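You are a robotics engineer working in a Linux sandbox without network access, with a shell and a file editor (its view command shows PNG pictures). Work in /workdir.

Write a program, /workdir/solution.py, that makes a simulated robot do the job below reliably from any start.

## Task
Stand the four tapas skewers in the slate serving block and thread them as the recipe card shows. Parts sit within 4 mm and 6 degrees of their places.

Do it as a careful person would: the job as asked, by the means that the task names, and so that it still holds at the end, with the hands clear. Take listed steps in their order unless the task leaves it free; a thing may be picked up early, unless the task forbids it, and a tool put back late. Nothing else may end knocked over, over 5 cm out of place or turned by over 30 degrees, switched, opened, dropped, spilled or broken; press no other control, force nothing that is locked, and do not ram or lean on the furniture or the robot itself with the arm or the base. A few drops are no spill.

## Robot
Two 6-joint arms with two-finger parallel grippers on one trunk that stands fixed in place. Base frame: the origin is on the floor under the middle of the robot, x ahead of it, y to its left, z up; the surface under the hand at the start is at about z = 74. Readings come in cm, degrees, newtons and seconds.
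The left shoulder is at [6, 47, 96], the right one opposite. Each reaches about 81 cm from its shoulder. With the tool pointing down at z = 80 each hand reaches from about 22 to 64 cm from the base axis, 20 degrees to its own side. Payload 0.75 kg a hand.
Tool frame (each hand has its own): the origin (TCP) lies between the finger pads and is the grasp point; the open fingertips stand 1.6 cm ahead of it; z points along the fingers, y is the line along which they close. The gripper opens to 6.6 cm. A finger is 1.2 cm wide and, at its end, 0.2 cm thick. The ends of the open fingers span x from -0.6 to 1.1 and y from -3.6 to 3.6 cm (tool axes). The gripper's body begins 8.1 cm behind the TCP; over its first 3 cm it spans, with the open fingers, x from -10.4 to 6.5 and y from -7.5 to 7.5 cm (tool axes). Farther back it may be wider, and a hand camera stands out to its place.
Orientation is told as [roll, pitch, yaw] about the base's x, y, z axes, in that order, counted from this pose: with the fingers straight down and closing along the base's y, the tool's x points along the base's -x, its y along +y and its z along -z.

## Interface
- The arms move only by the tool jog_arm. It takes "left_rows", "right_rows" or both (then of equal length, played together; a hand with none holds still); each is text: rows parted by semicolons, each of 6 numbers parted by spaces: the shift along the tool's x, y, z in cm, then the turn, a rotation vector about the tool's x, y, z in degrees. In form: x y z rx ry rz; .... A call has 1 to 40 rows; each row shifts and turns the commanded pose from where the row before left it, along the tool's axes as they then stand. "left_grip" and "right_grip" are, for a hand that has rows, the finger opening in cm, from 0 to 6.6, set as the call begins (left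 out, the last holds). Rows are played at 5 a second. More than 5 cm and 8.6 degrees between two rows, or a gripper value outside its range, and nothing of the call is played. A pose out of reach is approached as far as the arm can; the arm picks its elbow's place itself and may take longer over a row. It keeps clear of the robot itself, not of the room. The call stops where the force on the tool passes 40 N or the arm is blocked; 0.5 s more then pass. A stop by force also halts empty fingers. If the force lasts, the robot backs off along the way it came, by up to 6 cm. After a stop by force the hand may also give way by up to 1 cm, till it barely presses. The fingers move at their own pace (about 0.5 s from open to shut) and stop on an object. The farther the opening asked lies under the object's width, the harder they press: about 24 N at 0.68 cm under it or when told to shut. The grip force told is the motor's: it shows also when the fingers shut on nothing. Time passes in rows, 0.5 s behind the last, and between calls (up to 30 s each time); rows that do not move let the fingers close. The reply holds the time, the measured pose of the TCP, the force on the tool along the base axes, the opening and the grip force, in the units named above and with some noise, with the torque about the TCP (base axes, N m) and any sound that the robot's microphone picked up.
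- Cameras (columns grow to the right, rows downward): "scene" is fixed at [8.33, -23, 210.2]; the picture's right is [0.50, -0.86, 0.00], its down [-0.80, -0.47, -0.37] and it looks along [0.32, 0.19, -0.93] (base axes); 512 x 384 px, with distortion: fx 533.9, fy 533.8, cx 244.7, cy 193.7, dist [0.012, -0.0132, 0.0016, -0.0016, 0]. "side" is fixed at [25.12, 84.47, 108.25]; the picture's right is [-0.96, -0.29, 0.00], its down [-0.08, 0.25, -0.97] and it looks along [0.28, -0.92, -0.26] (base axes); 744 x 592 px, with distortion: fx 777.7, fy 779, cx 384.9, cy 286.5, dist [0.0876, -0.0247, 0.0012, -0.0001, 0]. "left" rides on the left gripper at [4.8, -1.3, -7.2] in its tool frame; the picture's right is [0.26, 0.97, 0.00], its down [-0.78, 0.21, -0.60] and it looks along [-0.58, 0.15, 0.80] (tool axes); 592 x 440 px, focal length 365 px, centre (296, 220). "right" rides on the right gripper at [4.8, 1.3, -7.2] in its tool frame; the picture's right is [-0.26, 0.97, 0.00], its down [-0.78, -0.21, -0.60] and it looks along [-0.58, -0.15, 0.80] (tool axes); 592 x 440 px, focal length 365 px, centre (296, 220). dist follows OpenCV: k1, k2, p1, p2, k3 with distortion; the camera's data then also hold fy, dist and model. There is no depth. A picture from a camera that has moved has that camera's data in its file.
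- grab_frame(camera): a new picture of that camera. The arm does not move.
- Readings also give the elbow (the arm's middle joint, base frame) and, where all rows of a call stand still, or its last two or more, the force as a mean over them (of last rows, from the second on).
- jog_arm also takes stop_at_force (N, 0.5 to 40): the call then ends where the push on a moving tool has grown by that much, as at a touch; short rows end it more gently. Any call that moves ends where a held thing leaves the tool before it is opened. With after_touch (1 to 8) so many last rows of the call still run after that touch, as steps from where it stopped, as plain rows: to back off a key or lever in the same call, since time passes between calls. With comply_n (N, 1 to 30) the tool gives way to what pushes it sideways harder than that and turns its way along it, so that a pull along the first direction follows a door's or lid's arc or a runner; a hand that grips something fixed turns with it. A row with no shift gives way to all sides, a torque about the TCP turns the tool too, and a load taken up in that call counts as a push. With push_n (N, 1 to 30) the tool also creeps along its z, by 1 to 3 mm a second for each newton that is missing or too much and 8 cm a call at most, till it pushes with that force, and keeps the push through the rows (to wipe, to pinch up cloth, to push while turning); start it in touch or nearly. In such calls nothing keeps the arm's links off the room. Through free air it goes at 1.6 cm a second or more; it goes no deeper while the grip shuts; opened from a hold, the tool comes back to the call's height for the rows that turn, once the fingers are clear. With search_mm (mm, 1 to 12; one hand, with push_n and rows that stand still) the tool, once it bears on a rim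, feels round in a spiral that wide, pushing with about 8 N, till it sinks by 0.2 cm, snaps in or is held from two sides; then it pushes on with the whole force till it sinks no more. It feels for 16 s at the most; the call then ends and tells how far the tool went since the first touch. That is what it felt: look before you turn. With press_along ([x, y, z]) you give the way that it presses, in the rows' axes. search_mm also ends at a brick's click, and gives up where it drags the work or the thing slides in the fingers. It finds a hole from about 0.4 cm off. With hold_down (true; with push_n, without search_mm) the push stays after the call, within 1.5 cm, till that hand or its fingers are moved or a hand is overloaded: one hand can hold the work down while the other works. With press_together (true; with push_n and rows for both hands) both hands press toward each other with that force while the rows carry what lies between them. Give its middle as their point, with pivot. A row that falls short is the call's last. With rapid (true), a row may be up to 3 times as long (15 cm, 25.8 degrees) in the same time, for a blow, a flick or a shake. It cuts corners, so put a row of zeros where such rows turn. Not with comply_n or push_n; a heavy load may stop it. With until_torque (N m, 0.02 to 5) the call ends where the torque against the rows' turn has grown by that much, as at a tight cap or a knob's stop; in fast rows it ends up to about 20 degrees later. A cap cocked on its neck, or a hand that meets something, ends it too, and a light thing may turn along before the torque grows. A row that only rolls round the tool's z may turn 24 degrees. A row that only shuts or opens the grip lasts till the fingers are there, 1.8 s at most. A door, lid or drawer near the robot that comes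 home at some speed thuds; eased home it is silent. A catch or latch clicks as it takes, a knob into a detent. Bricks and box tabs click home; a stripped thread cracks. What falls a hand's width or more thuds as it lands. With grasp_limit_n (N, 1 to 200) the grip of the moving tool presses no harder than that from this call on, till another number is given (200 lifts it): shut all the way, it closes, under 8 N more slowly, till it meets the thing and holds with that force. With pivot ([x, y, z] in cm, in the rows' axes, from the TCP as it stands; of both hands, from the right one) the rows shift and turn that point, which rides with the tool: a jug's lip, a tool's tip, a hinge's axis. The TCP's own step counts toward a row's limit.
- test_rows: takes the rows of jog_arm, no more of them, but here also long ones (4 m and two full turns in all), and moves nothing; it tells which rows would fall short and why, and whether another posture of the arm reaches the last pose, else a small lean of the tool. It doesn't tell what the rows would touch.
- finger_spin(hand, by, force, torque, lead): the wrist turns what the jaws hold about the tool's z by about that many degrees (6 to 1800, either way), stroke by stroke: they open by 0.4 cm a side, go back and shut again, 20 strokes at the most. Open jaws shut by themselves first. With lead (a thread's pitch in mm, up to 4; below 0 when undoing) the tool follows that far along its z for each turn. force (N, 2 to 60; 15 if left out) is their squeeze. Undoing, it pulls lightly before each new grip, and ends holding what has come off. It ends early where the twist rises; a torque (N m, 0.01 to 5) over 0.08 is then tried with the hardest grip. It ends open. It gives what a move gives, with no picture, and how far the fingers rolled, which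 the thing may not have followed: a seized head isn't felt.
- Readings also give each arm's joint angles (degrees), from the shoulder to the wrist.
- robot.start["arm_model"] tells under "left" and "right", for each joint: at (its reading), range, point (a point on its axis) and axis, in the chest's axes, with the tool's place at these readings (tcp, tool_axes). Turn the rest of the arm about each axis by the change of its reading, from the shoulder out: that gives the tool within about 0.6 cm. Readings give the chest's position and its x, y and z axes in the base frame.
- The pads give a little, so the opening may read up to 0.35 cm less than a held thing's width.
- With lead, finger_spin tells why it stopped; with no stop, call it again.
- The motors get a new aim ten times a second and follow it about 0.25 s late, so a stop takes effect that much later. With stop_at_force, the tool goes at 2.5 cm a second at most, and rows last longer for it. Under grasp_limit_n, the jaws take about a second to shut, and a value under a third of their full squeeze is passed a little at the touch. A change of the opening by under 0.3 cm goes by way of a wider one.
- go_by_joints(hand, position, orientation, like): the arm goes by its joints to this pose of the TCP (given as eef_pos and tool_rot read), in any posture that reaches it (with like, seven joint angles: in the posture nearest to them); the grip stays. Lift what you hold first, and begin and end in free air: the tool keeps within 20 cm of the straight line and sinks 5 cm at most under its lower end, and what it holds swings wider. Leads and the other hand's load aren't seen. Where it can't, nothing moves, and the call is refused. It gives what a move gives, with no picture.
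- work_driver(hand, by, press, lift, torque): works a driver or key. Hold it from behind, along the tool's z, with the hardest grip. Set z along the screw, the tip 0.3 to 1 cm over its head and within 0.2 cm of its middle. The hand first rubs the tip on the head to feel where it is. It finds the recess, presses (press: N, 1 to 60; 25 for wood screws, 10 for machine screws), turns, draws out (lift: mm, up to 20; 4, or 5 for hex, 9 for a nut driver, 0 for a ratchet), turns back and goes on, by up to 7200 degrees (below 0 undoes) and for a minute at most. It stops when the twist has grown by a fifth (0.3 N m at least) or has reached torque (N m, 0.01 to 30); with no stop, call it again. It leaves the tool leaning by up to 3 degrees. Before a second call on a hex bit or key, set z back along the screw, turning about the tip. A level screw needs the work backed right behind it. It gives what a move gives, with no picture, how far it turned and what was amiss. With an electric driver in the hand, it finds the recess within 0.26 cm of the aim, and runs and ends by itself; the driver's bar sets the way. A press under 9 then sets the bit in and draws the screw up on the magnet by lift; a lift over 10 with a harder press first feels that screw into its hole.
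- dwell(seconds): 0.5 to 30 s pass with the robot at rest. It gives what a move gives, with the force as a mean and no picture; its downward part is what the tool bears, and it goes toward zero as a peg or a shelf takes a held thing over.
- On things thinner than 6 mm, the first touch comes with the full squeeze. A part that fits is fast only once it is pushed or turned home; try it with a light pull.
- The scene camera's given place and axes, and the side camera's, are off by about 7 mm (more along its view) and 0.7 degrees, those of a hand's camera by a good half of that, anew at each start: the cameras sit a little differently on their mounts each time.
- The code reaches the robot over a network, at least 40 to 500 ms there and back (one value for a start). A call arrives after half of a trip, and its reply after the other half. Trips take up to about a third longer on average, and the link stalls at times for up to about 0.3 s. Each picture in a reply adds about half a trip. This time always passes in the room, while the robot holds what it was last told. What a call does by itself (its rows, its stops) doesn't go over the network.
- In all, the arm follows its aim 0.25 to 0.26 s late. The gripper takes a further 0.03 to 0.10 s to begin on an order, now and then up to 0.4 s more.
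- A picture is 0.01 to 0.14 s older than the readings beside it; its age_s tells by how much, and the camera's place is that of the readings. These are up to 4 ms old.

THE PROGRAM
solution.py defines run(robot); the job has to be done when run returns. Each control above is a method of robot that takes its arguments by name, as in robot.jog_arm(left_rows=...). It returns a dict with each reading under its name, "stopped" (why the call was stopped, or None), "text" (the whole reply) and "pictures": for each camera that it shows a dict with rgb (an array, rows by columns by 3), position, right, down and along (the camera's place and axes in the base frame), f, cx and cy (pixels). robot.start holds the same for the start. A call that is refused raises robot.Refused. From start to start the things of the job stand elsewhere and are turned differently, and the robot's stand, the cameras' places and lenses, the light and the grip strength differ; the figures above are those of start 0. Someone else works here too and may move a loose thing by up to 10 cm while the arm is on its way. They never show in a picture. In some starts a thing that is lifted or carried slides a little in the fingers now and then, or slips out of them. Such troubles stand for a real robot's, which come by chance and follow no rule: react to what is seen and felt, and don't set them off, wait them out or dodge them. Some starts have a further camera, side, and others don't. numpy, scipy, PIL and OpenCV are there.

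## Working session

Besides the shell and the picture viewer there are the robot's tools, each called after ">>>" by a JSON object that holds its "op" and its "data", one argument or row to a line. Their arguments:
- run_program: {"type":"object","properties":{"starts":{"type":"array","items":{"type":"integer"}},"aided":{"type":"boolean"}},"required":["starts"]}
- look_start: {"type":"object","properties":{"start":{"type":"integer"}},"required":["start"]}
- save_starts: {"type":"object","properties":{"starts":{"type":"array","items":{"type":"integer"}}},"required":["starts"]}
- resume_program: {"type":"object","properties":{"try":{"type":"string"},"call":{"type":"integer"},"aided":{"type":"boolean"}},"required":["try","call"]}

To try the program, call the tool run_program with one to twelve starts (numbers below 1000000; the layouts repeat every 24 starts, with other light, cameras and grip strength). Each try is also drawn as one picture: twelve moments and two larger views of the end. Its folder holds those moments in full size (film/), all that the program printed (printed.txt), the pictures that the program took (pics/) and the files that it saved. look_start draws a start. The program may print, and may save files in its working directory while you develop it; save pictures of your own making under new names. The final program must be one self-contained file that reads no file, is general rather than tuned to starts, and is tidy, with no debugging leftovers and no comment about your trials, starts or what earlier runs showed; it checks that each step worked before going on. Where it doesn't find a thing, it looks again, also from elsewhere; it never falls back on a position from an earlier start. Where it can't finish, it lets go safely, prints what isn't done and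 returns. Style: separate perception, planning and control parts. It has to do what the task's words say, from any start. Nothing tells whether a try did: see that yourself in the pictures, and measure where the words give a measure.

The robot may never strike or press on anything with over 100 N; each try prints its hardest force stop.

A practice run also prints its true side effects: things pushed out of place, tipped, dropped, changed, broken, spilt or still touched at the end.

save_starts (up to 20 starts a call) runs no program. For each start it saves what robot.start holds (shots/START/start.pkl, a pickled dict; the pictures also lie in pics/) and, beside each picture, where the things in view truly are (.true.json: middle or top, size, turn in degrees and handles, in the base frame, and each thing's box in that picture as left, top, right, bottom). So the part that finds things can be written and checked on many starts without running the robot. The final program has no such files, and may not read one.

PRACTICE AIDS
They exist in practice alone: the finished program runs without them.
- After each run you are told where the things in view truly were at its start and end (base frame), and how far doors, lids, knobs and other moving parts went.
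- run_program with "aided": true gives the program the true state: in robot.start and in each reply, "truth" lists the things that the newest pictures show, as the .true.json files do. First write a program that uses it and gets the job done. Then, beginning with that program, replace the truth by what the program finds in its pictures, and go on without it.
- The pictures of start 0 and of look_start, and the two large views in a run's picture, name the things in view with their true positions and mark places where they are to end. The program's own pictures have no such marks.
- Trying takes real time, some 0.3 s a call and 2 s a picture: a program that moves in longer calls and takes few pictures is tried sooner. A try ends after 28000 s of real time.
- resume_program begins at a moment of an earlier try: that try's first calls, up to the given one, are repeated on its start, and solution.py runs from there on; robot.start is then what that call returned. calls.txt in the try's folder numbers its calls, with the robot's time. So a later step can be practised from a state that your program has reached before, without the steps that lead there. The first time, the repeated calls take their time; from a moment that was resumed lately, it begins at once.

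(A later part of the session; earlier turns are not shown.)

```bash
cd /workdir && cat src/60_job.py
```

```text
# =============================================================================
# Control: moving about and looking
# =============================================================================

PARKED = {"left": frame((25.0, 42.0, 104.0), TOOL_DOWN), "right": frame((25.0, -42.0, 104.0), TOOL_DOWN)}
OVER_ALL, ABOVE_SKEWERS = 95.0, 87.5


class Workplace:
    """The two arms and the table, with the means to get about and to keep the table's state known."""

    def __init__(self, robot):
        self.robot, self.table = robot, None
        self.arms = {hand: Arm(robot, hand) for hand in HANDS}
        self.calibrations = {hand: arm.calibration for hand, arm in self.arms.items()}
        self.random = np.random.default_rng(0)

    def other(self, arm):
        return next(other for other in self.arms.values() if other is not arm)

    def travel(self, arm, tool, room, opening=None):
        options = {} if opening is None else arm.fingers_at(opening)
        path = route(arm.calibration, room, arm.tool, tool, opening or arm.opening, arm.load)
        if path is None:
            raise Setback(f"the {arm.hand} arm found no free way")
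        arm.way_out = None
        arm.travel(path, **options)
        if arm.load and not arm.holds_load():
            raise Setback(f"the {arm.load.name} slipped out")

    def park(self, arm):
        if not arm.parked:
            self.travel(arm, PARKED[arm.hand], Room(self.table.things()))
            arm.parked = True

    def go(self, arm, tool, room, opening=None):
        self.park(self.other(arm))
        self.travel(arm, tool, room, opening)

    def look(self, arm):
        view, other = arm.look(), self.other(arm)
        view.screens += arm_bodies(other.hand, other.joints, other.opening)
        return view

    def look_past_load(self, arm):
        view = self.look(arm)
        if arm.load:
            view.screens += Thing(arm.load.name, view.tool @ arm.load.pose).bodies()
        return view

    def look_from_near(self, arm, tool, points, room, apart_from=(), opening=None):
        """A view of some points from a vantage near a tool pose, as a list that is empty if there is none."""
        there = vantage(arm.calibration, room, tool, points, opening or arm.opening, arm.load, apart_from, self.random)
        if there is None:
            return []
        self.go(arm, there, room, opening)
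        return [self.look_past_load(arm)]

    def come_looking(self, arm, tool, points, room, count, opening=None):
        """Goes to a tool pose by way of some vantages. Returns their views of some points."""
        views = []
        for _ in range(count):
            eyes = [place(view.pose) for view in views] + [place(tool @ arm.calibration.mount())]
            views += self.look_from_near(arm, tool, points, room, eyes, opening)
        self.go(arm, tool, room, opening)
        return views

    def tour(self, tools):
        """Views from tool poses high over the table, given by hand."""
        room, views = Room(self.table.things(), ABOVE_SKEWERS), {hand: [] for hand in HANDS}
        for arm in sorted(self.arms.values(), key=lambda arm: arm.parked):
            for tool in in_order(arm.calibration, tools[arm.hand], arm.joints):
                if place(arm.tool)[2] < OVER_ALL - 3.0:
                    self.go(arm, raised(arm.hand, arm.tool, OVER_ALL), Room(self.table.things()))
                if route(arm.calibration, room, arm.tool, tool, WIDEST, arm.load) is not None:
                    self.go(arm, tool, room, None if arm.load else WIDEST)
                    views[arm.hand].append(self.look_past_load(arm))
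        return views

    def survey(self, points, views=()):
        """Looks at some points from several sides, beyond what some views show, and updates the table."""
        points = points[~covered(points, self.table.slabs, ("card",), 0.0)]
        wanted = np.full(len(points), 2.5)
        for hand, view in views:
            wanted = np.maximum(wanted - worth(self.calibrations[hand], view.tool[None], points)[0], 0.0)
        room = Room(self.table.things(), ABOVE_SKEWERS)
        more = self.tour(covering_poses(self.calibrations, room, points, wanted, self.random))
        views = [view for _, view in views] + more["left"] + more["right"]
        if views:
            self.table.update(views)

    def survey_all(self, views=()):
        self.survey(spots_around(np.array([45.0, -5.0, TABLE]), 62.0), views)

    def overview(self):
        """The fixed camera's view, with the arms out of the way."""
        for arm in self.arms.values():
            if not arm.parked:
                arm.jump(raised(arm.hand, arm.tool, 104.0))
                arm.jump(PARKED[arm.hand])
                arm.parked = True
        view = View(self.robot.grab_frame(camera="scene")["pictures"]["scene"])
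        view.screens = [body for arm in self.arms.values() for body in arm_bodies(arm.hand, arm.joints, WIDEST)]
        view.wood = table_tone([view])
        return view

    def set_up(self):
        """Finds the block, calibrates both arms on it and finds everything else."""
        for attempt in range(6):
            if attempt % 2 == 0:
                self.table = first_impression([self.overview()], attempt // 2)
            block, room = self.table.block, Room(self.table.things(), ABOVE_SKEWERS)
            views = self.tour({hand: calibration_poses(self.calibrations[hand], room, block, self.random) for hand in HANDS})
            if calibrate(self.calibrations, block, views):
                break
        else:
            raise Setback("the serving block was not found")
        if block.pose[1, 0] > 0.0:
            block.pose = block.pose @ frame(rotation=about(2, np.pi))
        self.survey_all([(hand, view) for hand in HANDS for view in views[hand]])

    def withdraw(self, arm):
        """Takes a hand out of whatever it was doing, and notes if it has lost its load."""
        if arm.parked and not arm.load:
            return
        arm.wait(3)
        if not arm.holds_load():
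            width = pressed_width(arm.load) if arm.load else arm.opening
            self.table.held = None if arm.load else self.table.held
            arm.release(max(width, arm.opening))
        if arm.way_out is not None:
            way_out, arm.way_out = arm.way_out, None
            arm.glide(way_out, 0.7, free=False)
        arm.glide(raised(arm.hand, arm.tool, OVER_ALL), 2.0, free=False)
        arm.jump(arm.tool)

    def take_stock(self, spots):
        """Looks round some spots, and all over the table if something is missing then."""
        for arm in self.arms.values():
            self.withdraw(arm)
        self.survey(np.concatenate([spots_around(spot, 10.0) for spot in spots]))
        for _ in range(2):
            if self.table.missing():
                self.survey_all()


# =============================================================================
# Control: picking things up and putting them in place
# =============================================================================

# Where to aim, try after try, along and across the camera's line of sight, in steps that suit a peg or a bore.
AIMS = np.array([(0.0, 0.0), (0.0, 0.0), (-1.0, 0.0), (1.0, 0.0), (0.0, 1.0), (0.0, -1.0)])
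PEG_AIM, BORE_AIM = 0.13, 0.28
CROSSING = 0.85


def skin_points(thing):
    return carry(thing.pose, thing.shape.parts[0].corners[::5])


def shaft_points(skewer):
    return carry(skewer.pose, np.outer([4.0, 6.0, 8.0, SKEWER_TIP], UP))


class Handling:
    """One move of one thing by one arm."""

    def __init__(self, workplace, move):
        self.workplace, self.table, self.arm = workplace, workplace.table, workplace.arms[move.hand]
        self.thing, self.pick, self.berth, self.way = move.thing, move.pick, move.berth, move.way

    def fetch(self):
        """Goes to the thing, closes in on it by sight, grips it and lifts it."""
        workplace, arm, thing, pick = self.workplace, self.arm, self.thing, self.pick
        hover, planned = backed(pick.tool, BACK_OFF), copy.copy(thing)
        views = workplace.come_looking(arm, hover, skin_points(thing), Room(self.table.things()), 1, pick.opening)
        views.append(workplace.look(arm))
        self.recognise(views, planned)
        arm.way_out = hover
        for distance in (3.0, 0.3):
            arm.glide(backed(following(pick.tool, planned, thing), distance), 0.8, free=distance > 1.0)
            views.append(workplace.look(arm))
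            self.track(views)
        arm.glide(following(pick.tool, planned, thing), 0.3, free=False)
        arm.grip()
        arm.load = Thing(thing.name, inverse(arm.tool) @ thing.pose)
        self.table.take(thing)
        if not arm.holds_load():
            raise Setback(f"the fingers did not get hold of the {thing.name}")
        arm.way_out = shifted(arm.tool, 3.5 * UP)
        arm.glide(arm.way_out, 0.7)
        self.check_grip()

    def recognise(self, views, planned):
        """Makes sure that the thing is there, and lies as the pick was planned for."""
        thing = self.thing
        found = self.table.follow(thing, views, self.table.around(thing))
        if found.merit < LIKELY:
            raise Setback(f"the {thing.name} is not where it was")
        thing.pose = found.thing.pose
        if (gap(thing.pose, planned.pose)[0] > 1.0 or abs(tilt_of(thing.pose) - tilt_of(planned.pose)) > np.radians(14)
                or is_lying(thing) != is_lying(planned)
                or is_lying(thing) and abs(thing.pose[:3, 2] @ planned.pose[:3, 2]) < np.cos(np.radians(20))):
            raise Rethink

    def track(self, views):
        """Refines the thing's pose, having made sure that the newest view still shows it there."""
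        thing, bodies = self.thing, self.table.around(self.thing)
        turns = (3.0, 3.0) if is_lying(thing) else (1.0, 3.0 * (thing.name == "manchego"))
        if fit(thing, views[-1:], leeway(*turns, 0.2, 0.1), 0.3, bodies).edges < LIKELY:
            raise Setback(f"the {thing.name} has moved")
        thing.pose = fit(thing, views, leeway(*turns, 0.3, 0.2), 0.3, bodies).pose

    def check_grip(self):
        """Looks how the load sits in the fingers. Returns the view, and whether the load has slid."""
        arm = self.arm
        if not arm.holds_load():
            raise Setback(f"the {self.thing.name} slipped out")
        view = self.workplace.look(arm)
        found = fit_held(arm.load, view)
        if found.merit < LIKELY:
            raise Setback(f"the {self.thing.name} cannot be made out between the fingers")
        distance, angle = gap(arm.load.pose, found.thing.pose)
        arm.load = found.thing
        view.screens += Thing(arm.load.name, view.tool @ arm.load.pose).bodies()
        return view, distance > 0.35 or angle > np.radians(6.0)

    def deliver(self):
        """Takes the load into its berth, lets go and checks that it sits there."""
        arm = self.arm
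        if self.berth.hole is None:
            self.set_down()
        else:
            self.mate()
        self.table.put(self.way.pose, self.berth.hole)
        arm.release(arm.opening)
        arm.glide(arm.way_out, 0.8)
        self.check_seated()

    def bring_over(self, points, count):
        """Carries the load to where its way into the berth begins. Returns views of some points there."""
        arm, berth = self.arm, self.berth
        for _ in range(3):
            self.way = placings(arm.calibration, self.thing.name, [arm.load.pose], berth)[0]
            if self.way is None:
                raise Rethink
            views = self.workplace.come_looking(arm, arm.carrying(self.way.pose, berth.entry), points, berth.room, count)
            view, slid = self.check_grip()
            if not slid:
                return views + [view]
        raise Setback(f"the {self.thing.name} keeps sliding in the fingers")

    def set_down(self):
        arm = self.arm
        self.bring_over(None, 0)
        arm.way_out = arm.tool
        arm.glide(arm.carrying(self.way.pose, 1.0), 0.6)
        arm.glide(arm.carrying(self.way.pose, 0.1 + self.way.drop), 0.3, free=False)

    def mate(self):
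        """Sets a skewer's peg into its hole, or threads a piece on its skewer; after a miss it aims anew."""
        arm, stack = self.arm, self.table.stacks[self.berth.hole]
        for aim in AIMS:
            if stack:
                views = self.bring_over(shaft_points(stack[0]), 2)
                if len(stack) > 1 and self.table.confirm(stack[-1], views, fit_seated) is False:
                    raise Setback(f"the {stack[-1].name} that has to go first is not on the skewer")
                mouth, middle = self.find_tip(stack[0], views)
            else:
                rim = ring(0.8, -COLLAR_TOP, 6) + place(self.berth.pose)
                mouth = middle = self.find_hole(self.bring_over(rim, 2))
            sight = heading_of(mouth - place(arm.tool @ arm.calibration.mount()))
            offset = about(2, sight)[:, :2] @ aim * (BORE_AIM if stack else PEG_AIM)
            if self.enter(mouth + offset) and not self.check_grip()[1]:
                return self.slide_home(mouth + offset, middle + offset)
            print(f"The {self.thing.name} did not go straight into place; trying again.")
            arm.glide(arm.way_out, 0.6, free=False)
        raise Setback(f"the {self.thing.name} does not go into its place")

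    def find_hole(self, views):
        """The middle of the hole's mouth, as the newest views show it."""
        block = self.table.block
        found = fit(block, views, leeway(0.3, 0.5, 0.3, 0.2), 0.5, self.table.around(block), trusting_last(views))
        hole = np.array([[BLOCK_HOLES[self.berth.hole], 0.0, block.shape.half[2]]])
        if found.edges < SLAB_EDGES or np.linalg.norm(carry(found.pose, hole) - carry(block.pose, hole)) > 0.9:
            raise Setback("the block is not where it was")
        return carry(found.pose, hole)[0]

    def find_tip(self, skewer, views):
        """Where a skewer's tip is, as the newest views show it, and where it would be with the skewer upright."""
        found = fit_standing(skewer, views, self.table.around(skewer), trusting_last(views))
        if found.edges < LIKELY:
            raise Setback("a skewer is not where it was")
        skewer.pose = found.pose
        tip = along_axis(skewer, SKEWER_TIP)
        leans = is_crooked(skewer, self.table.block)
        return tip, carry(righting(skewer, self.table.block), tip[None])[0] if leans else tip

    def pointing(self, spot):
        """The tool pose that has the load turned as in its berth, with its lower end at a spot."""
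        return self.arm.carrying(frame(spot - self.thing.shape.corners[:, 2].min() * UP, axes(self.way.pose)))

    def enter(self, mouth):
        """Takes the load's lower end a little way past a mouth or a tip. Returns whether nothing held it up."""
        arm, level = self.arm, self.pointing(mouth)
        end, arm.way_out = carry(inverse(level), mouth[None])[0], shifted(level, ENTRY * UP)
        start = sinking(arm.calibration, arm.calibration.joints_for(level), end, mouth[2] + ENTRY)
        arm.glide(arm.calibration.tool(start), 0.5)
        arm.sink(end, mouth[2] + 0.8)
        arm.aim(end, mouth + 0.15 * UP)
        arm.sink(end, mouth[2] - CROSSING, free=False)
        return arm.locate(end)[2] < mouth[2] - 0.3

    def slide_home(self, mouth, middle):
        """Takes the load down as far as the hand can follow it, drawing a leaning skewer upright on the way."""
        arm, depth = self.arm, self.berth.entry - ENTRY - self.way.drop - 0.25
        depths = np.linspace(CROSSING, depth, int((depth - CROSSING) / 2.0) + 2)[1:]
        beyond = 0.25 * unit((middle - mouth) * [1.0, 1.0, 0.0])
        arm.way_out = self.pointing(middle + ENTRY * UP)
        for number, down in enumerate(depths):
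            tool = self.pointing(middle + beyond * (number == 0) - down * UP)
            arm.glide(tool, 0.4, free=down < depths[-1])
            if place(arm.tool)[2] - place(tool)[2] > 0.5:
                arm.glide(tool, 0.4, free=False)
            if place(arm.tool)[2] - place(tool)[2] > 0.8:
                raise Setback(f"the {self.thing.name} stuck on its way down")

    def check_seated(self):
        """Makes sure, from a second side if need be, that the thing is where it was put."""
        thing, views = self.thing, []
        check = self.table.follow if self.berth.hole is None else fit_seated
        for least in (SURE, LIKELY):
            views += self.workplace.look_from_near(self.arm, self.arm.tool, skin_points(thing), Room(self.table.things()),
                                                   [place(view.pose) for view in views])
            found = check(thing, views, self.table.around(thing)) if views else Find(0.0, thing)
            if found.merit > least:
                thing.pose = found.thing.pose
                return
        raise Setback(f"the {thing.name} is not seen in its place")


def trusting_last(views):
    """Slack for the cameras of some views, where it is the last one that the hand will move on from."""
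    return np.append(np.full(len(views) - 1, 0.05), 0.0)


def set_right(workplace, part):
    """Looks closely at a skewer or a cube in the block and sets it right if it is crooked. Returns whether it was."""
    table, planned = workplace.table, handle_of(part)
    options = pick_options(workplace.calibrations, table.things(), planned)
    hand, pick = min(((hand, pick) for hand in options for pick in options[hand]), key=lambda option: option[1].cost,
                     default=(None, None))
    if pick is None:
        return False
    arm, hover = workplace.arms[hand], backed(pick.tool, BACK_OFF)
    points = shaft_points(part) if part.name == "skewer" else skin_points(part)
    views = workplace.come_looking(arm, hover, points, Room(table.things()), 2, pick.opening) + [workplace.look(arm)]
    found = fit_seated(part, views, table.around(part))
    if found.merit < LIKELY:
        raise Setback(f"a {part.name} in the block cannot be made out")
    part.pose = found.thing.pose
    if not is_crooked(part, table.block):
        return False
    handle, motion = handle_of(part), righting(part, table.block)
    tool, arm.way_out = following(pick.tool, planned, handle), hover
    for distance, step in ((2.5, 0.8), (1.0, 0.5), (0.0, 0.3)):
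        arm.glide(backed(tool, distance), step, free=distance > 0.0)
    held = place(inverse(arm.tool) @ handle.pose) * [1.0, 0.0, 1.0]
    arm.grip(0.1)
    if part.name == "skewer":
        for _ in range(2):
            arm.creep(creeping(arm.calibration, arm.joints, held, place(motion @ handle.pose)))
    else:
        arm.glide(motion @ arm.tool, 0.5, free=False)
    part.pose = motion @ part.pose
    arm.release(arm.opening + 0.6)
    arm.glide(backed(arm.tool, BACK_OFF), 0.7)
    return True


def lay_down(workplace, arm):
    """Lets go of a load just above a free spot, however it sits in the hand. Returns that spot."""
    table = workplace.table
    tool = laying_down(arm.calibration, table, arm.load, arm.tool)
    if tool is None:
        raise Setback(f"there is no place to put the {arm.load.name} down")
    workplace.go(arm, shifted(tool, 3.0 * UP), Room(table.things()))
    arm.way_out = arm.tool
    arm.glide(tool, 0.5, free=False)
    table.held = None
    arm.release(arm.opening)
    arm.glide(arm.way_out, 0.8)
    return place(tool)


# =============================================================================
# The job
# =============================================================================

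# Pictures that leave nothing to reckon with are a setback like any other.
TROUBLES = (Setback, ValueError, IndexError)


class Job:
    """Makes move after move, and looks at things again after each setback, until the block is seen complete."""

    def __init__(self, workplace):
        self.workplace, self.table = workplace, workplace.table
        self.doubts, self.upright = [], []
        self.idle_rounds = self.troubles_in_hand = 0
        self.rightings = Counter()

    def work(self):
        setbacks = 0
        for _ in range(120):
            try:
                if self.doubts:
                    self.workplace.take_stock(self.doubts)
                self.doubts = []
                if not self.step():
                    return
                self.doubts = []
            except Rethink:
                self.doubts = []
            except TROUBLES as setback:
                print(f"Setback: {setback}.")
                self.doubts = self.doubts or [place(self.table.block.pose)]
                self.troubles_in_hand += self.table.held is not None
                setbacks += 1
                if setbacks > 20:
                    return

    def step(self):
        """Does what needs doing next. Returns whether there may be more to do."""
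        table = self.table
        if not table.held:
            self.troubles_in_hand = 0
            for stack in table.stacks:
                if len(stack) > 1 and is_crooked(stack[-1], table.block) and self.set_right(stack[-1]):
                    self.workplace.take_stock(self.doubts)
                    return True
        return self.advance() if table.open_holes() else not self.finish()

    def set_right(self, part):
        """Has a part set right unless that was tried often enough. Returns whether the part was moved."""
        self.rightings[part] += 1
        self.doubts = [place(part.pose)]
        return self.rightings[part] <= 4 and set_right(self.workplace, part)

    def advance(self):
        """Makes the next move, or looks all over the table if there is none. Returns whether to go on."""
        workplace, table = self.workplace, self.table
        holder = next((arm for arm in workplace.arms.values() if arm.load), None)
        holding = holder and {holder.hand: [Pick(0.0, holder.tool, holder.load.pose, holder.opening)]}
        move = next_move(workplace.calibrations, table, holding) if self.troubles_in_hand < 2 else None
        if move is None and holder:
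            workplace.take_stock([lay_down(workplace, holder)])
        elif move is None:
            self.idle_rounds += 1
            if self.idle_rounds > 3:
                return False
            workplace.survey_all()
        else:
            self.make(move)
        return True

    def make(self, move):
        handling = Handling(self.workplace, move)
        try:
            if not self.table.held:
                self.doubts = [place(move.thing.pose)]
                handling.fetch()
            self.doubts = [place(move.berth.pose)]
            self.upright = []
            handling.deliver()
        except Setback:
            move.thing.failed_picks.append(move.pick.tool)
            raise

    def finish(self):
        """Looks the block over and straightens what is crooked. Returns whether all was in order."""
        table = self.table
        self.workplace.take_stock([along_axis(stack[0], 4.0) for stack in table.stacks])
        if table.open_holes():
            return False
        moved = False
        for stack in table.stacks:
            if stack[0] not in self.upright:
                if self.set_right(stack[0]):
                    moved = True
                else:
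                    self.upright.append(stack[0])
        return not moved and not any(self.set_right(part) for stack in table.stacks for part in stack[1:]
                                     if is_crooked(part, table.block))


def clear_away(workplace):
    """Puts down what a hand still holds and takes both hands out of the way."""
    for _ in range(3):
        try:
            for arm in workplace.arms.values():
                workplace.withdraw(arm)
                if arm.load:
                    lay_down(workplace, arm)
            for arm in workplace.arms.values():
                workplace.park(arm)
            return
        except TROUBLES as setback:
            print(f"Setback while clearing away: {setback}.")
    print("NOT DONE: the hands are not clear.")


def report(table):
    for hole in range(len(BLOCK_HOLES)):
        stack = table.stacks[hole] if table else []
        faults = ([f"it lacks the {layer[hole]}" for layer in RECIPE[len(stack):]]
                  + [f"the {part.name} is crooked" for part in stack if is_crooked(part, table.block)])
        print(f"Hole {hole + 1}: " + (f"NOT DONE, {', '.join(faults)}." if faults else "done."))


def run(robot):
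    workplace = Workplace(robot)
    try:
        workplace.set_up()
        Job(workplace).work()
    except TROUBLES as setback:
        print(f"Giving up: {setback}.")
    if workplace.table:
        clear_away(workplace)
    report(workplace.table)
```

```bash
cd /workdir; cat tools/build.py; cat tools/measure.py
```

```text
import glob,sys
def source(extra=(),upto='99'):
    fs=[f for f in sorted(glob.glob('/workdir/src/*.py')) if f.split('/')[-1][:2]<=upto]
    return ''.join(open(f).read() for f in fs+list(extra))
if __name__=='__main__':
    open('/workdir/solution.py','w').write(source(sys.argv[1:]))
import sys, numpy as np
# start: block x y yaw ; then kind x y z [yaw for cubes]
H = dict(s=81.5, c=80.0, m=81.7, v=83.9, g=80.3, o=82.1, t=84.3)
for line in open(sys.argv[1]):
    head, *parts = line.strip().split(';')
    st, bx, by, yaw = head.split(); u = np.array([np.cos(np.radians(float(yaw))), np.sin(np.radians(float(yaw)))])
    if u[1] > 0: u = -u
    holes = np.array([float(bx), float(by)]) + np.outer([-9, -3, 3, 9], u)
    worst = wy = 0; stacks = [[] for _ in range(4)]
    for p in parts:
        k, *v = p.split(); v = list(map(float, v)); d = np.linalg.norm(holes - v[:2], axis=1); h = d.argmin()
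        worst = max(worst, np.hypot(d[h], v[2] - H[k])); stacks[h].append((v[2] if k != 's' else 0, k))
        if k == 'm': wy = max(wy, abs((v[3] - float(yaw) + 45) % 90 - 45))
    print(st, 'worst %.1f mm, cube %.0f deg' % (worst * 10, wy), [''.join(k for _, k in sorted(s)) for s in stacks])
```

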